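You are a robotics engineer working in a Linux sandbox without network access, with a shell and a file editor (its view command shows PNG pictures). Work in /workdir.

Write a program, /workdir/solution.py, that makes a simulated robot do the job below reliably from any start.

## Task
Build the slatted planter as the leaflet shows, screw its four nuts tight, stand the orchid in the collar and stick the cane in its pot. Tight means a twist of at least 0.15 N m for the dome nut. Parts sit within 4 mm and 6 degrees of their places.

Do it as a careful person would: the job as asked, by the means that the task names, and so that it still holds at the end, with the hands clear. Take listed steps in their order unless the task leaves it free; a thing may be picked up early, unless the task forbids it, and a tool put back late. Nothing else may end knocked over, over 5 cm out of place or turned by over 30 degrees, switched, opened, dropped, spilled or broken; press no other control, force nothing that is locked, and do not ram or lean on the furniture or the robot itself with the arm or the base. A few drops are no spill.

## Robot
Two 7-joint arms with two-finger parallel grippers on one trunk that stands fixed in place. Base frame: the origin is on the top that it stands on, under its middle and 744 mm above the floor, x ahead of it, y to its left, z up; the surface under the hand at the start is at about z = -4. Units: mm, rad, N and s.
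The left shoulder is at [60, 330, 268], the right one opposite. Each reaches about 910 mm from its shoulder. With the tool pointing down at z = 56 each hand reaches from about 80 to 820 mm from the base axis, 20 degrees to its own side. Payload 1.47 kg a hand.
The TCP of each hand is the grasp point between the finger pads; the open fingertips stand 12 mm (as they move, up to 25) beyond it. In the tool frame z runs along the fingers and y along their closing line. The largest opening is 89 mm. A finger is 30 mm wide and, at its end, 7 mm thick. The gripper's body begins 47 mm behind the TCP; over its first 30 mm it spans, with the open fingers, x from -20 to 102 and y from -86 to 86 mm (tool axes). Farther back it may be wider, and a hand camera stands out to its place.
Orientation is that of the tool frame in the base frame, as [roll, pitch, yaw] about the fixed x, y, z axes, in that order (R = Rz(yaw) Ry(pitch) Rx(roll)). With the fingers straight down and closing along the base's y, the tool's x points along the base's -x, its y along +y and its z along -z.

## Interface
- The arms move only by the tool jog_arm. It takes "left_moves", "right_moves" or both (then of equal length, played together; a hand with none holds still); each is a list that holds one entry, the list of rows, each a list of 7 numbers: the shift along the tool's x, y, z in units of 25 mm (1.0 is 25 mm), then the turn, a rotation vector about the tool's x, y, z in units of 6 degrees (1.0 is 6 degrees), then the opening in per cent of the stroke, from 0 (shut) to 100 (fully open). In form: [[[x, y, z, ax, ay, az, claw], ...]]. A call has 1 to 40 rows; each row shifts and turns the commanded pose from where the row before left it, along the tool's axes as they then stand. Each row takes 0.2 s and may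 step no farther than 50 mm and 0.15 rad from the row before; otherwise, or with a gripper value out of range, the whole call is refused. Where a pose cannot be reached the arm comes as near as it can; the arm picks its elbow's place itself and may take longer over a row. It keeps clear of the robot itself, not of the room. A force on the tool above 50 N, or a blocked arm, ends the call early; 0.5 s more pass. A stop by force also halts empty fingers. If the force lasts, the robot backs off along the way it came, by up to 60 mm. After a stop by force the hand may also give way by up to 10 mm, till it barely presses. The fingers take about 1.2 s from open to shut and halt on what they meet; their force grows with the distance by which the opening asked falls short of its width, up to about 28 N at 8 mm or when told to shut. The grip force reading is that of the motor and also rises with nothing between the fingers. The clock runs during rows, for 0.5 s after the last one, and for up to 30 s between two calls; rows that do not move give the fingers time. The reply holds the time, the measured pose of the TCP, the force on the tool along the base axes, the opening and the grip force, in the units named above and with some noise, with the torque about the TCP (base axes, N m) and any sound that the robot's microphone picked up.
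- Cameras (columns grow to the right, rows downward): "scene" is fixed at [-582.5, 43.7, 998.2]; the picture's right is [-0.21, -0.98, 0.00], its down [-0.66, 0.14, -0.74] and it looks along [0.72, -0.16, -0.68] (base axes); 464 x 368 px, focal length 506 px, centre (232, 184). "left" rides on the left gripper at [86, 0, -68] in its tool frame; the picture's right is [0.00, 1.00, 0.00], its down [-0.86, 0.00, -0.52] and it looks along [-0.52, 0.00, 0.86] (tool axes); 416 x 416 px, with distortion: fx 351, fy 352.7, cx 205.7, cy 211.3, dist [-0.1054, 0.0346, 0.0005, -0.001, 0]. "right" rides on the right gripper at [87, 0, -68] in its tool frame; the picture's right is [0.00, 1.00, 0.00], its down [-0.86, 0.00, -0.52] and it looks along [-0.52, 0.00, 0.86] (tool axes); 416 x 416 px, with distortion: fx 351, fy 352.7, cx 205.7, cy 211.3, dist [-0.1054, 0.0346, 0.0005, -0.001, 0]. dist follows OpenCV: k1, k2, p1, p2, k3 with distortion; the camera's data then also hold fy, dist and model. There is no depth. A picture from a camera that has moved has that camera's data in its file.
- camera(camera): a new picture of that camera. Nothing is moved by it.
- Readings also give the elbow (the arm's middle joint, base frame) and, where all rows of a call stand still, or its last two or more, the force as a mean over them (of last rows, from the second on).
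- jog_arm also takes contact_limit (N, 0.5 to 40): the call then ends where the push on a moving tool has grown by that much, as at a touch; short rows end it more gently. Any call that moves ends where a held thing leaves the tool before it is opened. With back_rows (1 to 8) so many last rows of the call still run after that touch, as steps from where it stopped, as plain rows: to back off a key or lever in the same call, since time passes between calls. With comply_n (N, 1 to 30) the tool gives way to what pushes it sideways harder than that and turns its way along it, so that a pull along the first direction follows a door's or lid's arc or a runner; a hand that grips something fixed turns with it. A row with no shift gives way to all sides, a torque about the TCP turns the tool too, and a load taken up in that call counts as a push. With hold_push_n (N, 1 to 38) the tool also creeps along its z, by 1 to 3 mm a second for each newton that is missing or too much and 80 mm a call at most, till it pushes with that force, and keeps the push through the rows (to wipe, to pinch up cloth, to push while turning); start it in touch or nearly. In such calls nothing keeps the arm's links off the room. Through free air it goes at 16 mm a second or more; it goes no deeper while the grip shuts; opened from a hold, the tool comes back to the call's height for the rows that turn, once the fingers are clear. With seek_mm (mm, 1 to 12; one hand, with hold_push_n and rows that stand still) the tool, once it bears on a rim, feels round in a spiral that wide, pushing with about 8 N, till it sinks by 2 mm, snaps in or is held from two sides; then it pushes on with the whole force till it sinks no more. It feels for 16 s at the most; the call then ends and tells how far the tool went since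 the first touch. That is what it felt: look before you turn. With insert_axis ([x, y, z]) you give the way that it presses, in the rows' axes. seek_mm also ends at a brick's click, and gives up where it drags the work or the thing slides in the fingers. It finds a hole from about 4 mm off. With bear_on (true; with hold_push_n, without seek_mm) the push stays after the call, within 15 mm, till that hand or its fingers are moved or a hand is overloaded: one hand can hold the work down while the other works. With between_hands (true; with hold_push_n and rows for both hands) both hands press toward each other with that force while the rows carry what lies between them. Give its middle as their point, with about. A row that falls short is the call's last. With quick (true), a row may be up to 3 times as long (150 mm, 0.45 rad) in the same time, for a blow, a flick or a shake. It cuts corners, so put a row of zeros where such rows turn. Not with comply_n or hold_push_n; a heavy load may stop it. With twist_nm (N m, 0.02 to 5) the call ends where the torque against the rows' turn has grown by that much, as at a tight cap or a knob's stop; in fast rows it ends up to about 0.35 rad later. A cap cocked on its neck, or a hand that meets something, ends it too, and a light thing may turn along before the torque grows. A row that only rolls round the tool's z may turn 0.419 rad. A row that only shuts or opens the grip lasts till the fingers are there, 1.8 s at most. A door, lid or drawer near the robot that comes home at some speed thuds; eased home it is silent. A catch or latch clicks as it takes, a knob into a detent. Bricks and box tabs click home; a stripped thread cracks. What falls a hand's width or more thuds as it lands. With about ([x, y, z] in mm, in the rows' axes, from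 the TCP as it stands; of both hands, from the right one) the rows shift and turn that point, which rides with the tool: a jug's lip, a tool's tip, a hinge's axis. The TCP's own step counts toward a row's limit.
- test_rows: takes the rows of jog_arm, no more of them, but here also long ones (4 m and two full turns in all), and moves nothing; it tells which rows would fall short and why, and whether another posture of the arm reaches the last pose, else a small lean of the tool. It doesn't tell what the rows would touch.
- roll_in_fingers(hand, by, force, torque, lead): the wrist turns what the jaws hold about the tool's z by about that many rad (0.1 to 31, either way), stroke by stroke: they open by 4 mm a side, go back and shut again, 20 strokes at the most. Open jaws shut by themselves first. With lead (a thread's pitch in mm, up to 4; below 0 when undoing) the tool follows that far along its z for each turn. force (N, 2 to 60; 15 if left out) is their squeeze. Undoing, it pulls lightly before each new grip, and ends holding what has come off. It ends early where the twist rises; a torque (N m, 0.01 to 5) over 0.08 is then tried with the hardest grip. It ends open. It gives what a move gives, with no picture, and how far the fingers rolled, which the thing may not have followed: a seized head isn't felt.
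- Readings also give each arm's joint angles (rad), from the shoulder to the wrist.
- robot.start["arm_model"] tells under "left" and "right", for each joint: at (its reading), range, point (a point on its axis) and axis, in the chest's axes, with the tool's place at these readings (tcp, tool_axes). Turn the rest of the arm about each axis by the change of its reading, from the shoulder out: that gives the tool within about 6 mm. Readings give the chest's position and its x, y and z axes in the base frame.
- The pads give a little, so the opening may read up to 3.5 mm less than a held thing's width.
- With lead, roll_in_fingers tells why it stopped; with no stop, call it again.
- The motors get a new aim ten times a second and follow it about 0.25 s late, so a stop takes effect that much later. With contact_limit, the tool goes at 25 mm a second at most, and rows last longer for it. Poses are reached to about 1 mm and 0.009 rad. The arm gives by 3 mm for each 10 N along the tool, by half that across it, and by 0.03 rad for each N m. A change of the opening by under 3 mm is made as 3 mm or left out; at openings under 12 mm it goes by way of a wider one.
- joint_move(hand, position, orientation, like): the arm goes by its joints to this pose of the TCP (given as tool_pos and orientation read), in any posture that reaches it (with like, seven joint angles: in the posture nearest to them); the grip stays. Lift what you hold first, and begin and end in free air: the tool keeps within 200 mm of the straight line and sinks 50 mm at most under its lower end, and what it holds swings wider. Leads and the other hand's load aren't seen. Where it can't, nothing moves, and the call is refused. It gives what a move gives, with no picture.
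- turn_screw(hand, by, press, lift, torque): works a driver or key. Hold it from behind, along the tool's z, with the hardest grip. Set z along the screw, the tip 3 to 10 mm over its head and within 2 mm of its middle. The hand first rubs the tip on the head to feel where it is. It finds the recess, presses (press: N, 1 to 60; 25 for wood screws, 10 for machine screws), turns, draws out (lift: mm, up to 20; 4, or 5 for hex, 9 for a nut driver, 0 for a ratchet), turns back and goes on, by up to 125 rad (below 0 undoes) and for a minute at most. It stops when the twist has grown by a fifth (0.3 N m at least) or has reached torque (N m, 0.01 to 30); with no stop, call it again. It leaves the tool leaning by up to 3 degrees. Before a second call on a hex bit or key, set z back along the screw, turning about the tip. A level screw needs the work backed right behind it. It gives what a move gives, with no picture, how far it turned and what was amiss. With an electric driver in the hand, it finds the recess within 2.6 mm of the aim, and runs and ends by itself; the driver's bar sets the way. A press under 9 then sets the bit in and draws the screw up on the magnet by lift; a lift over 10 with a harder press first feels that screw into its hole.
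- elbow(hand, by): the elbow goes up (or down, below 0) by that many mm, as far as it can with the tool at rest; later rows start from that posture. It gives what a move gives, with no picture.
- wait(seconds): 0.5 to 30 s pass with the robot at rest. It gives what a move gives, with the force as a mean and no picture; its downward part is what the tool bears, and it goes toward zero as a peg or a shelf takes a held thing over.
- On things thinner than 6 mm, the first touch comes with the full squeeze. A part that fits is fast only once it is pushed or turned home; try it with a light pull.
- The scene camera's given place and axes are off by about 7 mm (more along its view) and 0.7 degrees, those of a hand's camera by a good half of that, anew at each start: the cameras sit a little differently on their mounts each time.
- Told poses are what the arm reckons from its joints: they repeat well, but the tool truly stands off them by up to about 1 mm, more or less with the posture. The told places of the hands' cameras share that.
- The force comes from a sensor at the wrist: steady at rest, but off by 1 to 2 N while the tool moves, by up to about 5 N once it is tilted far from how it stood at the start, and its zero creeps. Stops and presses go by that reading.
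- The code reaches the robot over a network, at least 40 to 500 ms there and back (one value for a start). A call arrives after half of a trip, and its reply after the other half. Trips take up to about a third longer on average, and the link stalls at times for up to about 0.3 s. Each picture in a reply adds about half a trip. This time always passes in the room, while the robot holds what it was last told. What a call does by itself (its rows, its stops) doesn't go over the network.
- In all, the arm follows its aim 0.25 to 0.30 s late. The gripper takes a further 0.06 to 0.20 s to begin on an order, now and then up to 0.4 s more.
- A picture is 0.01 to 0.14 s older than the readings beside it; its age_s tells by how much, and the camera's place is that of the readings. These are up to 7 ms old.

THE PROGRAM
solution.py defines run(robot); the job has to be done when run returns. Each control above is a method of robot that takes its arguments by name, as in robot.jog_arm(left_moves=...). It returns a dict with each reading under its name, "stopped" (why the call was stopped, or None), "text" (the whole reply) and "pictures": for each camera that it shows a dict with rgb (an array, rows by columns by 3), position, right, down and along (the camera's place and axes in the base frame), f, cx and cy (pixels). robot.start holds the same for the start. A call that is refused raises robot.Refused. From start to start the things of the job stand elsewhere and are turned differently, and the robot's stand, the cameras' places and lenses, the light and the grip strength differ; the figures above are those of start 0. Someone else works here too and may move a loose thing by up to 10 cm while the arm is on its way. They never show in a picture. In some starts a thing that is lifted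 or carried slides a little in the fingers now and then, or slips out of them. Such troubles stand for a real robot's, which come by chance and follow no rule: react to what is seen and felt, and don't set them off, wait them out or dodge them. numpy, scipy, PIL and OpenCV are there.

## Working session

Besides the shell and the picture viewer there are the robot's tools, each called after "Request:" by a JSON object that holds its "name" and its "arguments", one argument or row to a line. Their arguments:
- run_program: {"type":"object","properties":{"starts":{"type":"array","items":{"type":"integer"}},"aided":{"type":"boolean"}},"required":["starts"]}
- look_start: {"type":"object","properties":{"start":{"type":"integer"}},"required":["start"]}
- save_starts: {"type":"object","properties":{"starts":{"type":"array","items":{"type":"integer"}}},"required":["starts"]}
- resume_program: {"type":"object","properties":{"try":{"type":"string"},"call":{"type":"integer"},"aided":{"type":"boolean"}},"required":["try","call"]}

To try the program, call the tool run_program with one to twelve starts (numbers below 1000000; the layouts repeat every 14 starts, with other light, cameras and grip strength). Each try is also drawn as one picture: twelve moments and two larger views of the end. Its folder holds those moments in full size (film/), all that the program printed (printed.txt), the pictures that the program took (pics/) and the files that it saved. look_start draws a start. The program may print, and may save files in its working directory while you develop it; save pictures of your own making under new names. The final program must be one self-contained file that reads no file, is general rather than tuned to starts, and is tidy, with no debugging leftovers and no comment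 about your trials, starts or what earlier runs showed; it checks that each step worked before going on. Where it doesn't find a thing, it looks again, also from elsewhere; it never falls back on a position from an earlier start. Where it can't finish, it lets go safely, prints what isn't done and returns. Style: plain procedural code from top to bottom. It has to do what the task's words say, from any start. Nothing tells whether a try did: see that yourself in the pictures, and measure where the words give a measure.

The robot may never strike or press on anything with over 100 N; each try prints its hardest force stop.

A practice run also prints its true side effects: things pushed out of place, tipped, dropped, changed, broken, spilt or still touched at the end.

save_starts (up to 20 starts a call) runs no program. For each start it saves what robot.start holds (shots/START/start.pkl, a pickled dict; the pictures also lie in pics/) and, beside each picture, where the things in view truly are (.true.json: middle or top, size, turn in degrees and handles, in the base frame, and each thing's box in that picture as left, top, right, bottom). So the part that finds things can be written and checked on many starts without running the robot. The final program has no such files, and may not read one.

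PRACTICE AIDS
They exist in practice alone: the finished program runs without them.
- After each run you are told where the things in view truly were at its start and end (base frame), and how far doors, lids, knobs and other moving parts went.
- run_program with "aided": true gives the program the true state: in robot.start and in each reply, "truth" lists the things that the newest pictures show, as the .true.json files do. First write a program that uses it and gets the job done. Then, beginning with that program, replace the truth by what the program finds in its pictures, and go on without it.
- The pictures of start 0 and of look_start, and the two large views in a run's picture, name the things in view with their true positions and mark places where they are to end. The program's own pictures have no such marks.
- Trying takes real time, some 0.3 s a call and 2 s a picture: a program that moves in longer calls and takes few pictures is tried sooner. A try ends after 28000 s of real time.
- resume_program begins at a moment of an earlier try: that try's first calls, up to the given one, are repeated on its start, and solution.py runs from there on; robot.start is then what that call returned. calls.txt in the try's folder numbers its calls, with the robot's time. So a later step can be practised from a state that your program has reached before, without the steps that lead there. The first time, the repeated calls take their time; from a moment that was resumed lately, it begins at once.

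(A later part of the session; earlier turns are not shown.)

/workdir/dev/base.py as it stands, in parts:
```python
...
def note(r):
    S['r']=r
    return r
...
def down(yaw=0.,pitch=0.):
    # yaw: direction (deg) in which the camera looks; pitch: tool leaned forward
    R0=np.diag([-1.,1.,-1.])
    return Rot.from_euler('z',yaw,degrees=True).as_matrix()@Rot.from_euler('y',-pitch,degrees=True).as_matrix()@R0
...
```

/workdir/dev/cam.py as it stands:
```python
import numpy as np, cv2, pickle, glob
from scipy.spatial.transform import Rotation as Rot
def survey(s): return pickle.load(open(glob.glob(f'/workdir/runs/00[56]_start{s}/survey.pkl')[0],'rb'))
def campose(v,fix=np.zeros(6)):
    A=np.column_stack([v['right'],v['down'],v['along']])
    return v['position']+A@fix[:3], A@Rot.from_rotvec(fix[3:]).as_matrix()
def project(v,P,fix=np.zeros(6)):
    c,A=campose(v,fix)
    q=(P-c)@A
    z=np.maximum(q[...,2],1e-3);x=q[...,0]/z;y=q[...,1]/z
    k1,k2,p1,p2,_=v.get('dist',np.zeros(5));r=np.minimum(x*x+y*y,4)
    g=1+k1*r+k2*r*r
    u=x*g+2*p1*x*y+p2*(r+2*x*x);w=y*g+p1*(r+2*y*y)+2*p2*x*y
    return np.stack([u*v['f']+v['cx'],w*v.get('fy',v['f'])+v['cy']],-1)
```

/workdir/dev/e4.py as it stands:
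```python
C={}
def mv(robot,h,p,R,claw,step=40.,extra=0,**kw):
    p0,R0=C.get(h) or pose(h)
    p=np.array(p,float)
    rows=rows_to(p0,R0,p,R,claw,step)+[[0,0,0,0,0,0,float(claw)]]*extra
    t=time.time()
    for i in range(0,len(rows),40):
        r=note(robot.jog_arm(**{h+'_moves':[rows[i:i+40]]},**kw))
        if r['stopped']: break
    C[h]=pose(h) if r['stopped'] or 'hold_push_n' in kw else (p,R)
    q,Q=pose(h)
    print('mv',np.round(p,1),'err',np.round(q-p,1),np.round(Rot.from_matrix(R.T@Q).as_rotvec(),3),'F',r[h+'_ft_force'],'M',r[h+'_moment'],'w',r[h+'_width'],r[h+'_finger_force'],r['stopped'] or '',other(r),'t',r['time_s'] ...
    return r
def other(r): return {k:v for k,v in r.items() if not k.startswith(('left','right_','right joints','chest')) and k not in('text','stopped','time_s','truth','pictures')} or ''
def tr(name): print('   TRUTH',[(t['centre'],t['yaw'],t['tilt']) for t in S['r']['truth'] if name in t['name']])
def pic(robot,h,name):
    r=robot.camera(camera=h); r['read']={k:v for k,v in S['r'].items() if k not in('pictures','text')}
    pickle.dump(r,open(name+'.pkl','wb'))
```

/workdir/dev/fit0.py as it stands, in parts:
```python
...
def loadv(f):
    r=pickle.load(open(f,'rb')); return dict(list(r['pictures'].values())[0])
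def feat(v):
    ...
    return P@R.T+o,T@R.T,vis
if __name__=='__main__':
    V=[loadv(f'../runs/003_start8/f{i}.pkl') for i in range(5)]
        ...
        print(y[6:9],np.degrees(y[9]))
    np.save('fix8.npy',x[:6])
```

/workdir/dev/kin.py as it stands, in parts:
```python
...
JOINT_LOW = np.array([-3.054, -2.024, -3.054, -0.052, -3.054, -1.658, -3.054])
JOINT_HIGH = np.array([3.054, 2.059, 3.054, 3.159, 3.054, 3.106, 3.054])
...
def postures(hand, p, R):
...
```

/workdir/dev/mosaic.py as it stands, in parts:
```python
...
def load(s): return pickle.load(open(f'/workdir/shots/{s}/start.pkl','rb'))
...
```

View /workdir/dev/v.png

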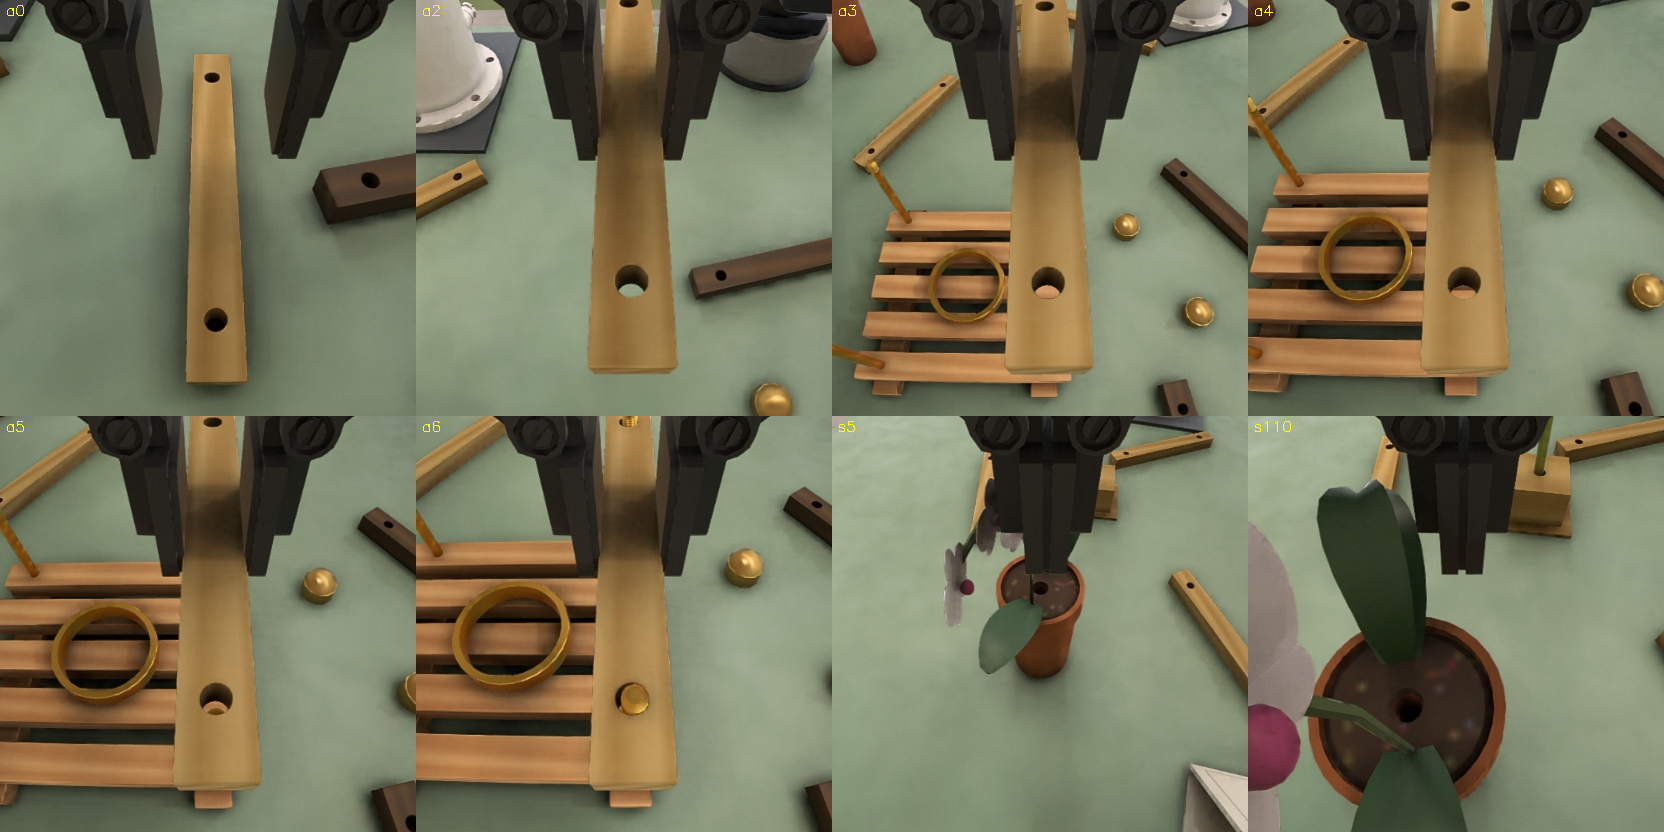

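```bash
cd /workdir
cat > dev/e5.py <<'EOF'
def jm(robot,h,p,R):
    p=np.array(p,float);Q=postures(h,p,R)
    m=np.minimum(Q-JOINT_LOW,JOINT_HIGH-Q).min(1)
    q=Q[np.argmin(Q[:,2]**2+.3*Q[:,4]**2+100*np.maximum(0,0.15-m))]
    try: r=note(robot.joint_move(hand=h,position=p.tolist(),orientation=Rot.from_matrix(R).as_euler('xyz').tolist(),like=q.tolist()))
    except robot.Refused as e: print('refused',e); return
    C[h]=(p,R);print('jm',q.round(2),r['stopped'],other(r))
def run(robot):
    note(robot.start)
    jm(robot,'left',[400,150,300],down(180))
    jm(robot,'right',[400,-130,330],down(90,59));pic(robot,'right','a0')
    jm(robot,'left',[400,150,300],down(90));pic(robot,'right','a1')
    mv(robot,'left',*C['left'],22);pic(robot,'right','a2')
    jm(robot,'left',[400,150,300],down(-90));pic(robot,'right','a3')
    jm(robot,'left',[520,330,200],down(180))
    jm(robot,'right',[330,-350,420],down(90,55));pic(robot,'right','a4')
    jm(robot,'left',[250,30,200],down(120))
    jm(robot,'right',[480,-335,420],down(122,55));pic(robot,'right','a5')
    jm(robot,'left',[480,100,130],down(150))
    jm(robot,'right',[300,-20,760],down(100,0));pic(robot,'right','a6')
    print(' '*2500)
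EOF
cat dev/base.py dev/kin.py dev/e4.py dev/e5.py > solution.py
```

```text
(no output)
```

Request:
{"name": "run_program", "arguments": {
  "starts": [8],
  "aided": true
}}

```text
start 8: the program crashed; ended at 33 s after 16 calls; force stops 0; side effects: none; picture: runs/008_start8/film.png
truly, at the start (base frame, mm): planter frame middle [467.0, -45.0, 48.0], turned 158.0 degrees; dark slat middle [190.0, 140.0, 3.0], turned -35.0 degrees; dark slat middle [372.0, 144.0, 3.0], turned -103.0 degrees; pale slat middle [247.0, -138.0, 3.0], turned -178.0 degrees; pale slat middle [475.0, -253.0, 3.0], turned 36.0 degrees; dark slat middle [236.0, -22.0, 3.0], turned -76.0 degrees; dark slat middle [256.0, 383.0, 3.0], turned 112.0 degrees; pale slat middle [343.0, -514.0, 3.0], turned 13.0 degrees; pale slat middle [207.0, -320.0, 3.0], turned -55.0 degrees; dark slat middle [557.0, 282.0, 3.0], turned 95.0 degrees; dark slat middle [449.0, 368.0, 3.0], turned -178.0 degrees; potted orchid middle [526.0, -403.0, 99.0], turned -166.0 degrees; orchid cane middle [324.0, -397.0, 65.0], turned -84.0 degrees; dome nut middle [309.0, 38.0, 5.0], turned 85.0 degrees; dome nut middle [325.0, -51.0, 5.0], turned 53.0 degrees; dome nut middle [337.0, 422.0, 5.0], turned -101.0 degrees
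truly, at the end (base frame, mm): planter frame middle [467.0, -45.0, 48.0], turned 158.0 degrees; dark slat middle [190.0, 140.0, 3.0], turned -35.0 degrees; dark slat middle [372.0, 144.0, 3.0], turned -103.0 degrees; pale slat middle [247.0, -138.0, 3.0], turned -178.0 degrees; pale slat middle [475.0, -253.0, 3.0], turned 36.0 degrees; dark slat middle [236.0, -22.0, 3.0], turned -76.0 degrees; dark slat middle [256.0, 383.0, 3.0], turned 112.0 degrees; pale slat middle [343.0, -514.0, 3.0], turned 13.0 degrees; pale slat middle [207.0, -320.0, 3.0], turned -55.0 degrees; dark slat middle [557.0, 282.0, 3.0], turned 95.0 degrees; dark slat middle [449.0, 368.0, 3.0], turned -178.0 degrees; potted orchid middle [526.0, -403.0, 99.0], turned -166.0 degrees; orchid cane middle [324.0, -397.0, 65.0], turned -84.0 degrees; dome nut middle [309.0, 38.0, 5.0], turned 85.0 degrees; dome nut middle [325.0, -51.0, 5.0], turned 53.0 degrees; dome nut middle [337.0, 422.0, 5.0], turned -101.0 degrees
jm [ 0.49 -0.32 -0.    2.16 -0.    1.3   0.49] None 
jm [ 0.15 -0.43 -0.11  2.44  1.04  1.3   1.22] None 
jm [ 0.49 -0.32  0.    2.16  0.    1.3  -1.08] None 
mv [400. 150. 300.] err [-0.2 -0.2 -0.5] [-0.004  0.002  0.002] F [0.0, 0.0, 0.0] M [0.01, -0.01, 0.0] w 19.2 0.0   t 15.2
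jm [ 0.49 -0.32  0.    2.16  0.    1.3   2.06] None 
jm [ 0.   -0.   -0.    2.13 -0.    1.02 -0.  ] None 
jm [-0.66 -0.39 -0.08  2.08  0.74  2.07  1.  ] None 
jm [ 1.01 -0.36 -0.    2.48 -0.    1.02 -0.04] None 
jm [-0.45  0.37  0.1   1.2   0.68  2.28  0.93] None 
jm [ 0.5   0.15  0.    2.15 -0.    0.83 -0.02] None 
Traceback (most recent call last):
  File "solution.py", line 127, in run
    jm(robot,'right',[300,-20,760],down(100,0));pic(robot,'right','a6')
    ~~^^^^^^^^^^^^^^^^^^^^^^^^^^^^^^^^^^^^^^^^^
  File "solution.py", line 111, in jm
    q=Q[np.argmin(Q[:,2]**2+.3*Q[:,4]**2+100*np.maximum(0,0.15-m))]
        ~~~~~~~~~^^^^^^^^^^^^^^^^^^^^^^^^^^^^^^^^^^^^^^^^^^^^^^^^^
ValueError: attempt to get argmin of an empty sequence
```

```bash
cd /workdir && R=$(ls -d runs/* | tail -1); cut -c1-200 $R/printed.txt; cat > dev/t3.py <<'EOF'
from fit0 import *
fix=np.load('fix8.npy'); fix[:3]+=3*np.array([0,-.517,.856])
def ortho(v,o,ex,ey,xr,yr,k=2.4):
    xs=np.arange(xr[0],xr[1],1/k);ys=np.arange(yr[0],yr[1],1/k)
    P=o+xs[None,:,None]*ex+ys[:,None,None]*ey
    u=project(v,P,fix).astype('f4');im=cv2.remap(v['rgb'],u[...,0],u[...,1],cv2.INTER_CUBIC)
    im=(255*(im/255.)**.6).astype('u1');g=im.copy()
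    for x in range(int(xr[0]//20+1)*20,xr[1],20):
        c=int((x-xr[0])*k);cv2.line(g,(c,0),(c,2000),(255,0,0));cv2.putText(im,str(x),(c-10,12),0,.4,(0,0,255));cv2.putText(g,str(x),(c-10,12),0,.4,(0,0,255))
    for y in range(int(yr[0]//20+1)*20,yr[1],20):
        c=int((y-yr[0])*k);cv2.line(g,(0,c),(2000,c),(255,0,0));cv2.putText(im,str(y),(0,c),0,.4,(0,0,255));cv2.putText(g,str(y),(0,c),0,.4,(0,0,255))
    return cv2.addWeighted(im,.7,g,.3,0)[...,::-1]
if __name__=='__main__':
    ims=[]
    for i in range(3):
        r=pickle.load(open(f'../runs/008_start8/a{i}.pkl','rb'));v=r['pictures']['right'];d=r['read']
        R=Rot.from_euler('xyz',d['left_orientation']).as_matrix()
        ims.append(ortho(v,np.array(d['left_tool_pos']),R[:,0 if i==0 else 1],R[:,2],(-110,130),(-230,40)))
    top=np.hstack(ims);ims=[]
    a=np.radians(-166);u=np.array([np.cos(a),np.sin(a),0]);w=np.array([-u[1],u[0],0]);O=np.array([516,-405.4,-4.4]);Z=np.array([0,0,1.])
    for n,o,ey,yr in(('o0',O,-Z,(-230,-60)),('o2',O+Z*115,w,(-85,85)),('o2',O+Z*188,w,(-85,85))):
        ims.append(ortho(loadv(f'../runs/003_start8/{n}.pkl'),o,u,ey,(-110,130),yr))
    cv2.imwrite('v.png',np.vstack([top,np.hstack(ims)]))
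EOF
cd dev; python3 t3.py
```

```text
jm [ 0.49 -0.32 -0.    2.16 -0.    1.3   0.49] None 
jm [ 0.15 -0.43 -0.11  2.44  1.04  1.3   1.22] None 
jm [ 0.49 -0.32  0.    2.16  0.    1.3  -1.08] None 
mv [400. 150. 300.] err [-0.2 -0.2 -0.5] [-0.004  0.002  0.002] F [0.0, 0.0, 0.0] M [0.01, -0.01, 0.0] w 19.2 0.0   t 15.2
jm [ 0.49 -0.32  0.    2.16  0.    1.3   2.06] None 
jm [ 0.   -0.   -0.    2.13 -0.    1.02 -0.  ] None 
jm [-0.66 -0.39 -0.08  2.08  0.74  2.07  1.  ] None 
jm [ 1.01 -0.36 -0.    2.48 -0.    1.02 -0.04] None 
jm [-0.45  0.37  0.1   1.2   0.68  2.28  0.93] None 
jm [ 0.5   0.15  0.    2.15 -0.    0.83 -0.02] None 
Traceback (most recent call last):
  File "solution.py", line 127, in run
    jm(robot,'right',[300,-20,760],down(100,0));pic(robot,'right','a6')
    ~~^^^^^^^^^^^^^^^^^^^^^^^^^^^^^^^^^^^^^^^^^
  File "solution.py", line 111, in jm
    q=Q[np.argmin(Q[:,2]**2+.3*Q[:,4]**2+100*np.maximum(0,0.15-m))]
        ~~~~~~~~~^^^^^^^^^^^^^^^^^^^^^^^^^^^^^^^^^^^^^^^^^^^^^^^^^
ValueError: attempt to get argmin of an empty sequence
```

View /workdir/dev/v.png

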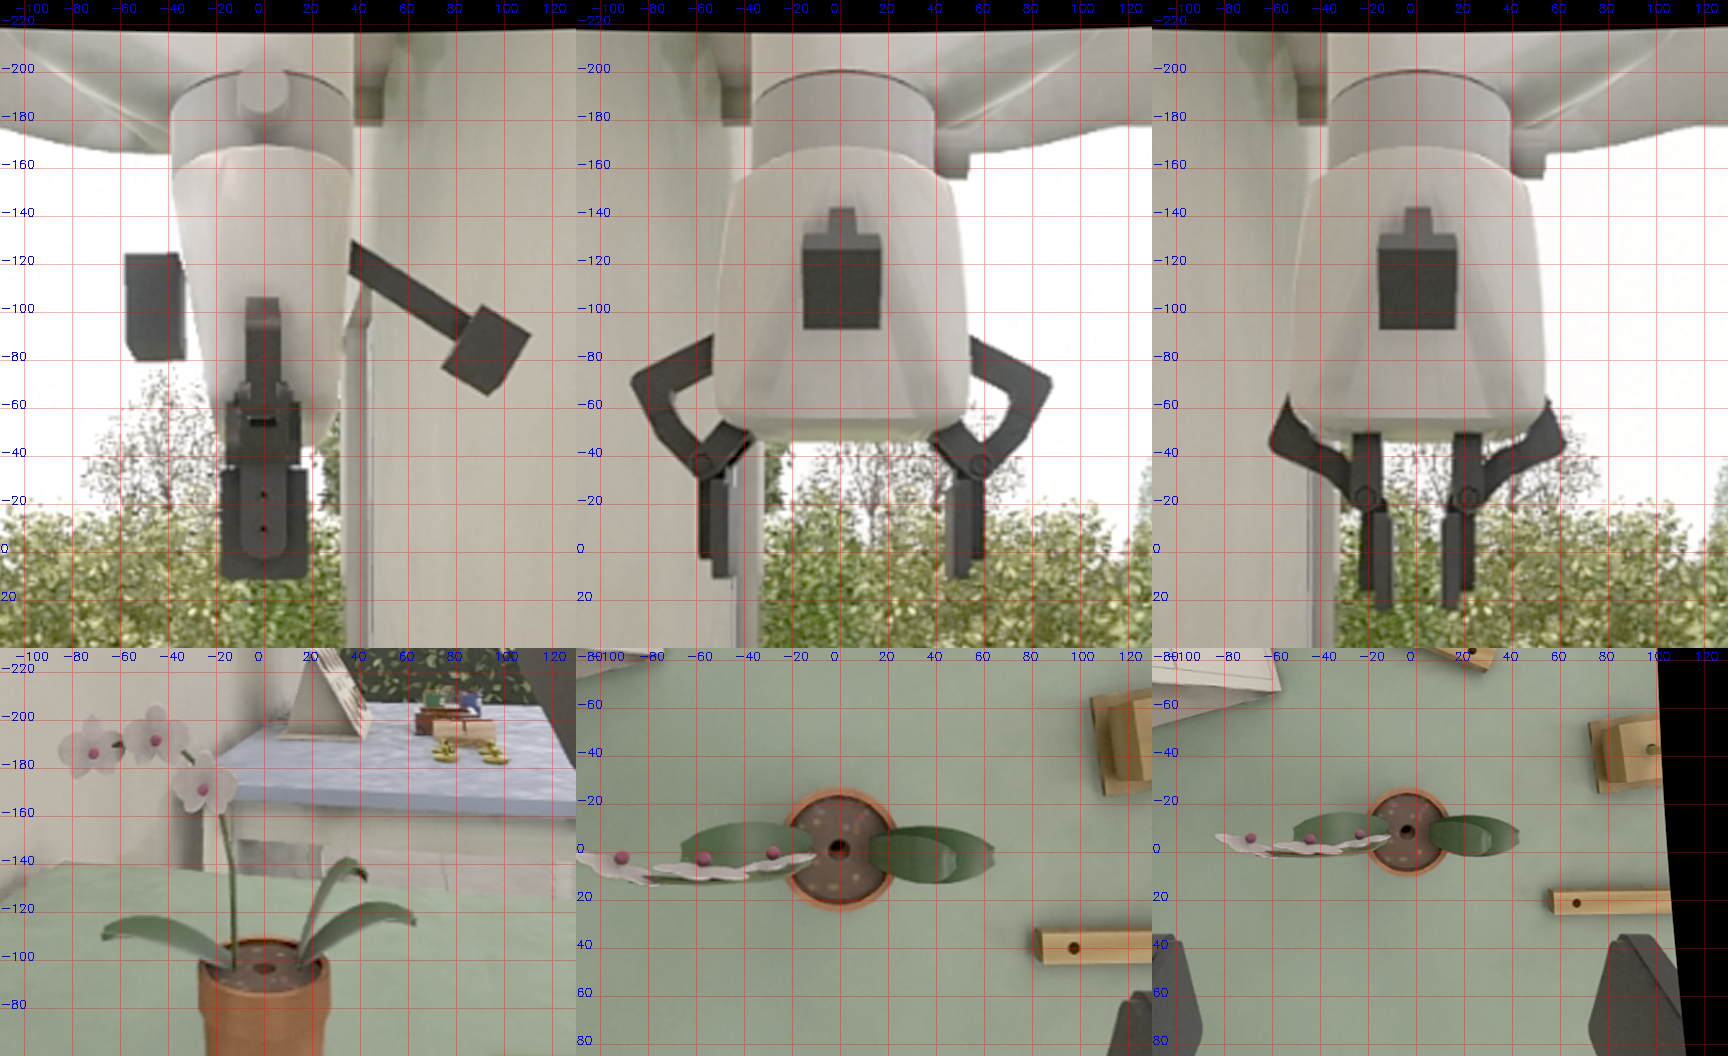

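```bash
cd /workdir && ls -la . dev runs && cat dev/base.py dev/kin.py dev/e4.py
```

```text
.:
total 40
drwxr-xr-x  7 agent agent 4096 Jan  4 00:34 .
drwxr-xr-x 22 root  root  4096 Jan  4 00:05 ..
drwxr-xr-x  2 agent agent 4096 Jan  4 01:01 dev
drwxr-xr-x  2 agent agent 4096 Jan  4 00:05 pics
drwxr-xr-x 21 agent agent 4096 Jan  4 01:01 runs
drwxr-xr-x 22 agent agent 4096 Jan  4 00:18 shots
-rw-r--r--  1 agent agent 6339 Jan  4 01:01 solution.py
drwxr-xr-x  3 agent agent 4096 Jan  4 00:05 start0

dev:
total 19056
drwxr-xr-x 2 agent agent    4096 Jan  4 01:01 .
drwxr-xr-x 7 agent agent    4096 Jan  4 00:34 ..
-rw-r--r-- 1 agent agent  576957 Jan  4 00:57 a.png
-rw-r--r-- 1 agent agent  471870 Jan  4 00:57 b.png
-rw-r--r-- 1 agent agent    1458 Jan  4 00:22 base.py
-rw-r--r-- 1 agent agent  604453 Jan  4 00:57 c.png
-rw-r--r-- 1 agent agent     707 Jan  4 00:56 cam.py
-rw-r--r-- 1 agent agent    1006 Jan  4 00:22 e1.py
-rw-r--r-- 1 agent agent    2059 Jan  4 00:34 e2.py
-rw-r--r-- 1 agent agent    2042 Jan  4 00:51 e3.py
-rw-r--r-- 1 agent agent    1104 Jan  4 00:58 e4.py
-rw-r--r-- 1 agent agent    1795 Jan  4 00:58 e4r.py
-rw-r--r-- 1 agent agent    1158 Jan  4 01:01 e5.py
-rw-r--r-- 1 agent agent    6148 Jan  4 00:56 fit0.py
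-rw-r--r-- 1 agent agent     176 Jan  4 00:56 fix8.npy
-rw-r--r-- 1 agent agent    2619 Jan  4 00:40 kin.py
-rw-r--r-- 1 agent agent 3271325 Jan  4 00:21 m0.png
-rw-r--r-- 1 agent agent 3460699 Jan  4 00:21 m1.png
-rw-r--r-- 1 agent agent 3494203 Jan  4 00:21 m2.png
-rw-r--r-- 1 agent agent 3260776 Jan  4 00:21 m3.png
-rw-r--r-- 1 agent agent     583 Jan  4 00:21 mosaic.py
-rw-r--r-- 1 agent agent     857 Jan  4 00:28 show.py
-rw-r--r-- 1 agent agent    1059 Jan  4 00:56 t1.py
-rw-r--r-- 1 agent agent    2314 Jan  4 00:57 t2.py
-rw-r--r-- 1 agent agent    1572 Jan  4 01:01 t3.py
-rw-r--r-- 1 agent agent 2035188 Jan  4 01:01 v.png
-rw-r--r-- 1 agent agent 2242485 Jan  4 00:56 v2.png

runs:
total 84
drwxr-xr-x 21 agent agent 4096 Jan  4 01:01 .
drwxr-xr-x  7 agent agent 4096 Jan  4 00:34 ..
drwxr-xr-x  4 agent agent 4096 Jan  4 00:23 002_start1
drwxr-xr-x  4 agent agent 4096 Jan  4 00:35 003_start8
drwxr-xr-x  4 agent agent 4096 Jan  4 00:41 004_start4
drwxr-xr-x  4 agent agent 4096 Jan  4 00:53 005_start0
drwxr-xr-x  4 agent agent 4096 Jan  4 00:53 005_start1
drwxr-xr-x  4 agent agent 4096 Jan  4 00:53 005_start2
drwxr-xr-x  4 agent agent 4096 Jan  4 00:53 005_start3
drwxr-xr-x  4 agent agent 4096 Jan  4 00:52 005_start4
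drwxr-xr-x  4 agent agent 4096 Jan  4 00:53 005_start5
drwxr-xr-x  4 agent agent 4096 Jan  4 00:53 005_start6
drwxr-xr-x  4 agent agent 4096 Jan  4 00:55 006_start10
drwxr-xr-x  4 agent agent 4096 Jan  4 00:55 006_start11
drwxr-xr-x  4 agent agent 4096 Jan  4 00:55 006_start12
drwxr-xr-x  4 agent agent 4096 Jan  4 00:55 006_start13
drwxr-xr-x  4 agent agent 4096 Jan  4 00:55 006_start7
drwxr-xr-x  4 agent agent 4096 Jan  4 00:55 006_start8
drwxr-xr-x  4 agent agent 4096 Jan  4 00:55 006_start9
drwxr-xr-x  4 agent agent 4096 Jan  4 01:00 007_start8
drwxr-xr-x  4 agent agent 4096 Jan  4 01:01 008_start8
import numpy as np, cv2, pickle, time
from scipy.spatial.transform import Rotation as Rot
S={}
def note(r):
    S['r']=r
    return r
def pose(h):
    r=S['r']
    return np.array(r[h+'_tool_pos'],float), Rot.from_euler('xyz',r[h+'_orientation']).as_matrix()
def down(yaw=0.,pitch=0.):
    # yaw: direction (deg) in which the camera looks; pitch: tool leaned forward
    R0=np.diag([-1.,1.,-1.])
    return Rot.from_euler('z',yaw,degrees=True).as_matrix()@Rot.from_euler('y',-pitch,degrees=True).as_matrix()@R0
def rows_to(p0,R0,p1,R1,claw,step=40.,ang=0.14):
    rv=Rot.from_matrix(R0.T@R1).as_rotvec()
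    n=int(max(1,np.ceil(np.linalg.norm(p1-p0)/step),np.ceil(np.linalg.norm(rv)/ang)))
    rows=[];R=R0
    for i in range(n):
        d=R.T@(p1-p0)/n/25
        rows.append([*map(float,d),*map(float,np.degrees(rv/n)/6),float(claw)])
        R=R@Rot.from_rotvec(rv/n).as_matrix()
    return rows
def go(robot,h,p,R,claw=100,step=40.,**kw):
    p0,R0=pose(h)
    rows=rows_to(p0,R0,np.array(p,float),R,claw,step)
    for i in range(0,len(rows),40):
        r=note(robot.jog_arm(**{h+'_moves':[rows[i:i+40]]},**kw))
        if r['stopped']: print('stopped',r['stopped']); break
    q,Q=pose(h)
    print('go',h,np.round(p,1),'err',np.round(q-p,1),np.round(Rot.from_matrix(R.T@Q).as_rotvec(),3),'t',r['time_s'],'F',r[h+'_ft_force'])
    return r
def snap(robot,cam,name):
    r=robot.camera(camera=cam)
    pickle.dump(r,open(name+'.pkl','wb'))
    return r
import numpy as np
SHOULDER = {"left": np.array([60.0, 330.0, 268.0]), "right": np.array([60.0, -330.0, 268.0])}
JOINT_SIGN = {"left": np.array([-1, 1, -1, 1, -1, 1, -1]), "right": np.ones(7)}
JOINT_LOW = np.array([-3.054, -2.024, -3.054, -0.052, -3.054, -1.658, -3.054])
JOINT_HIGH = np.array([3.054, 2.059, 3.054, 3.159, 3.054, 3.106, 3.054])
UPPER_ARM = np.array([52.5, 0.0, 293.0])
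FOREARM = np.array([-77.5, 0.0, 342.5])
WRIST = np.array([-76.0, 0.0, 246.8])
def wrap(a):
    return (a + np.pi) % (2 * np.pi) - np.pi
def turn(axis, angle):
    angle = np.asarray(angle, float)
    i, j = (axis + 1) % 3, (axis + 2) % 3
    R = np.zeros(angle.shape + (3, 3))
    R[..., axis, axis] = 1
    R[..., i, i] = R[..., j, j] = np.cos(angle)
    R[..., j, i] = np.sin(angle)
    R[..., i, j] = -np.sin(angle)
    return R
def fk(hand, q):
    q = np.asarray(q) * JOINT_SIGN[hand]
    R3 = turn(2, q[..., 0]) @ turn(1, q[..., 1]) @ turn(2, q[..., 2])
    R4 = R3 @ turn(1, q[..., 3])
    R6 = R4 @ turn(2, q[..., 4]) @ turn(1, q[..., 5])
    elbow = SHOULDER[hand] + R3 @ UPPER_ARM
    wrist = elbow + R4 @ FOREARM
    return wrist + R6 @ WRIST, R6 @ turn(2, q[..., 6] + np.pi), elbow, wrist
def postures(hand, p, R):
    reach = R.T @ (p - SHOULDER[hand])
    q7 = wrap(np.pi - np.arctan2(reach[1], reach[0]) + np.radians(np.arange(-180, 180, 1.5)))
    R6 = R @ turn(2, -q7 - np.pi)
    d = p - R6 @ WRIST - SHOULDER[hand]
    length = np.linalg.norm(d, axis=1)
    d = d / length[:, None]
    a, b = np.linalg.norm(UPPER_ARM), np.linalg.norm(FOREARM)
    found = []
    with np.errstate(invalid="ignore", divide="ignore"):
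        q4 = np.arccos(UPPER_ARM @ FOREARM / a / b) + np.arccos((length**2 - a * a - b * b) / (2 * a * b))
        w = UPPER_ARM + turn(1, q4) @ FOREARM
        bend = q4 - np.arctan2(w[:, 0], w[:, 2])
        d6 = np.einsum("nji,nj->ni", R6, d)
        for side in (1, -1):
            q6 = np.arctan2(-d6[:, 0], d6[:, 2]) + side * np.arccos(np.cos(bend) / np.hypot(d6[:, 0], d6[:, 2]))
            R5 = R6 @ turn(1, -q6)
            d5 = np.einsum("nji,nj->ni", R5, d)
            q5 = np.arctan2(d5[:, 1], -d5[:, 0])
            R3 = R5 @ turn(2, -q5) @ turn(1, -q4)
            for lean in (1, -1):
                q1 = np.arctan2(lean * R3[:, 1, 2], lean * R3[:, 0, 2])
                q2 = lean * np.arccos(R3[:, 2, 2])
                q3 = np.arctan2(lean * R3[:, 2, 1], -lean * R3[:, 2, 0])
                found.append(np.column_stack([q1, q2, q3, q4, q5, wrap(q6), q7]))
        q = np.vstack(found) * JOINT_SIGN[hand]
        return q[np.all((q > JOINT_LOW) & (q < JOINT_HIGH), axis=1)]
C={}
def mv(robot,h,p,R,claw,step=40.,extra=0,**kw):
    p0,R0=C.get(h) or pose(h)
    p=np.array(p,float)
    rows=rows_to(p0,R0,p,R,claw,step)+[[0,0,0,0,0,0,float(claw)]]*extra
    t=time.time()
    for i in range(0,len(rows),40):
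        r=note(robot.jog_arm(**{h+'_moves':[rows[i:i+40]]},**kw))
        if r['stopped']: break
    C[h]=pose(h) if r['stopped'] or 'hold_push_n' in kw else (p,R)
    q,Q=pose(h)
    print('mv',np.round(p,1),'err',np.round(q-p,1),np.round(Rot.from_matrix(R.T@Q).as_rotvec(),3),'F',r[h+'_ft_force'],'M',r[h+'_moment'],'w',r[h+'_width'],r[h+'_finger_force'],r['stopped'] or '',other(r),'t',r['time_s'])
    return r
def other(r): return {k:v for k,v in r.items() if not k.startswith(('left','right_','right joints','chest')) and k not in('text','stopped','time_s','truth','pictures')} or ''
def tr(name): print('   TRUTH',[(t['centre'],t['yaw'],t['tilt']) for t in S['r']['truth'] if name in t['name']])
def pic(robot,h,name):
    r=robot.camera(camera=h); r['read']={k:v for k,v in S['r'].items() if k not in('pictures','text')}
    pickle.dump(r,open(name+'.pkl','wb'))
```

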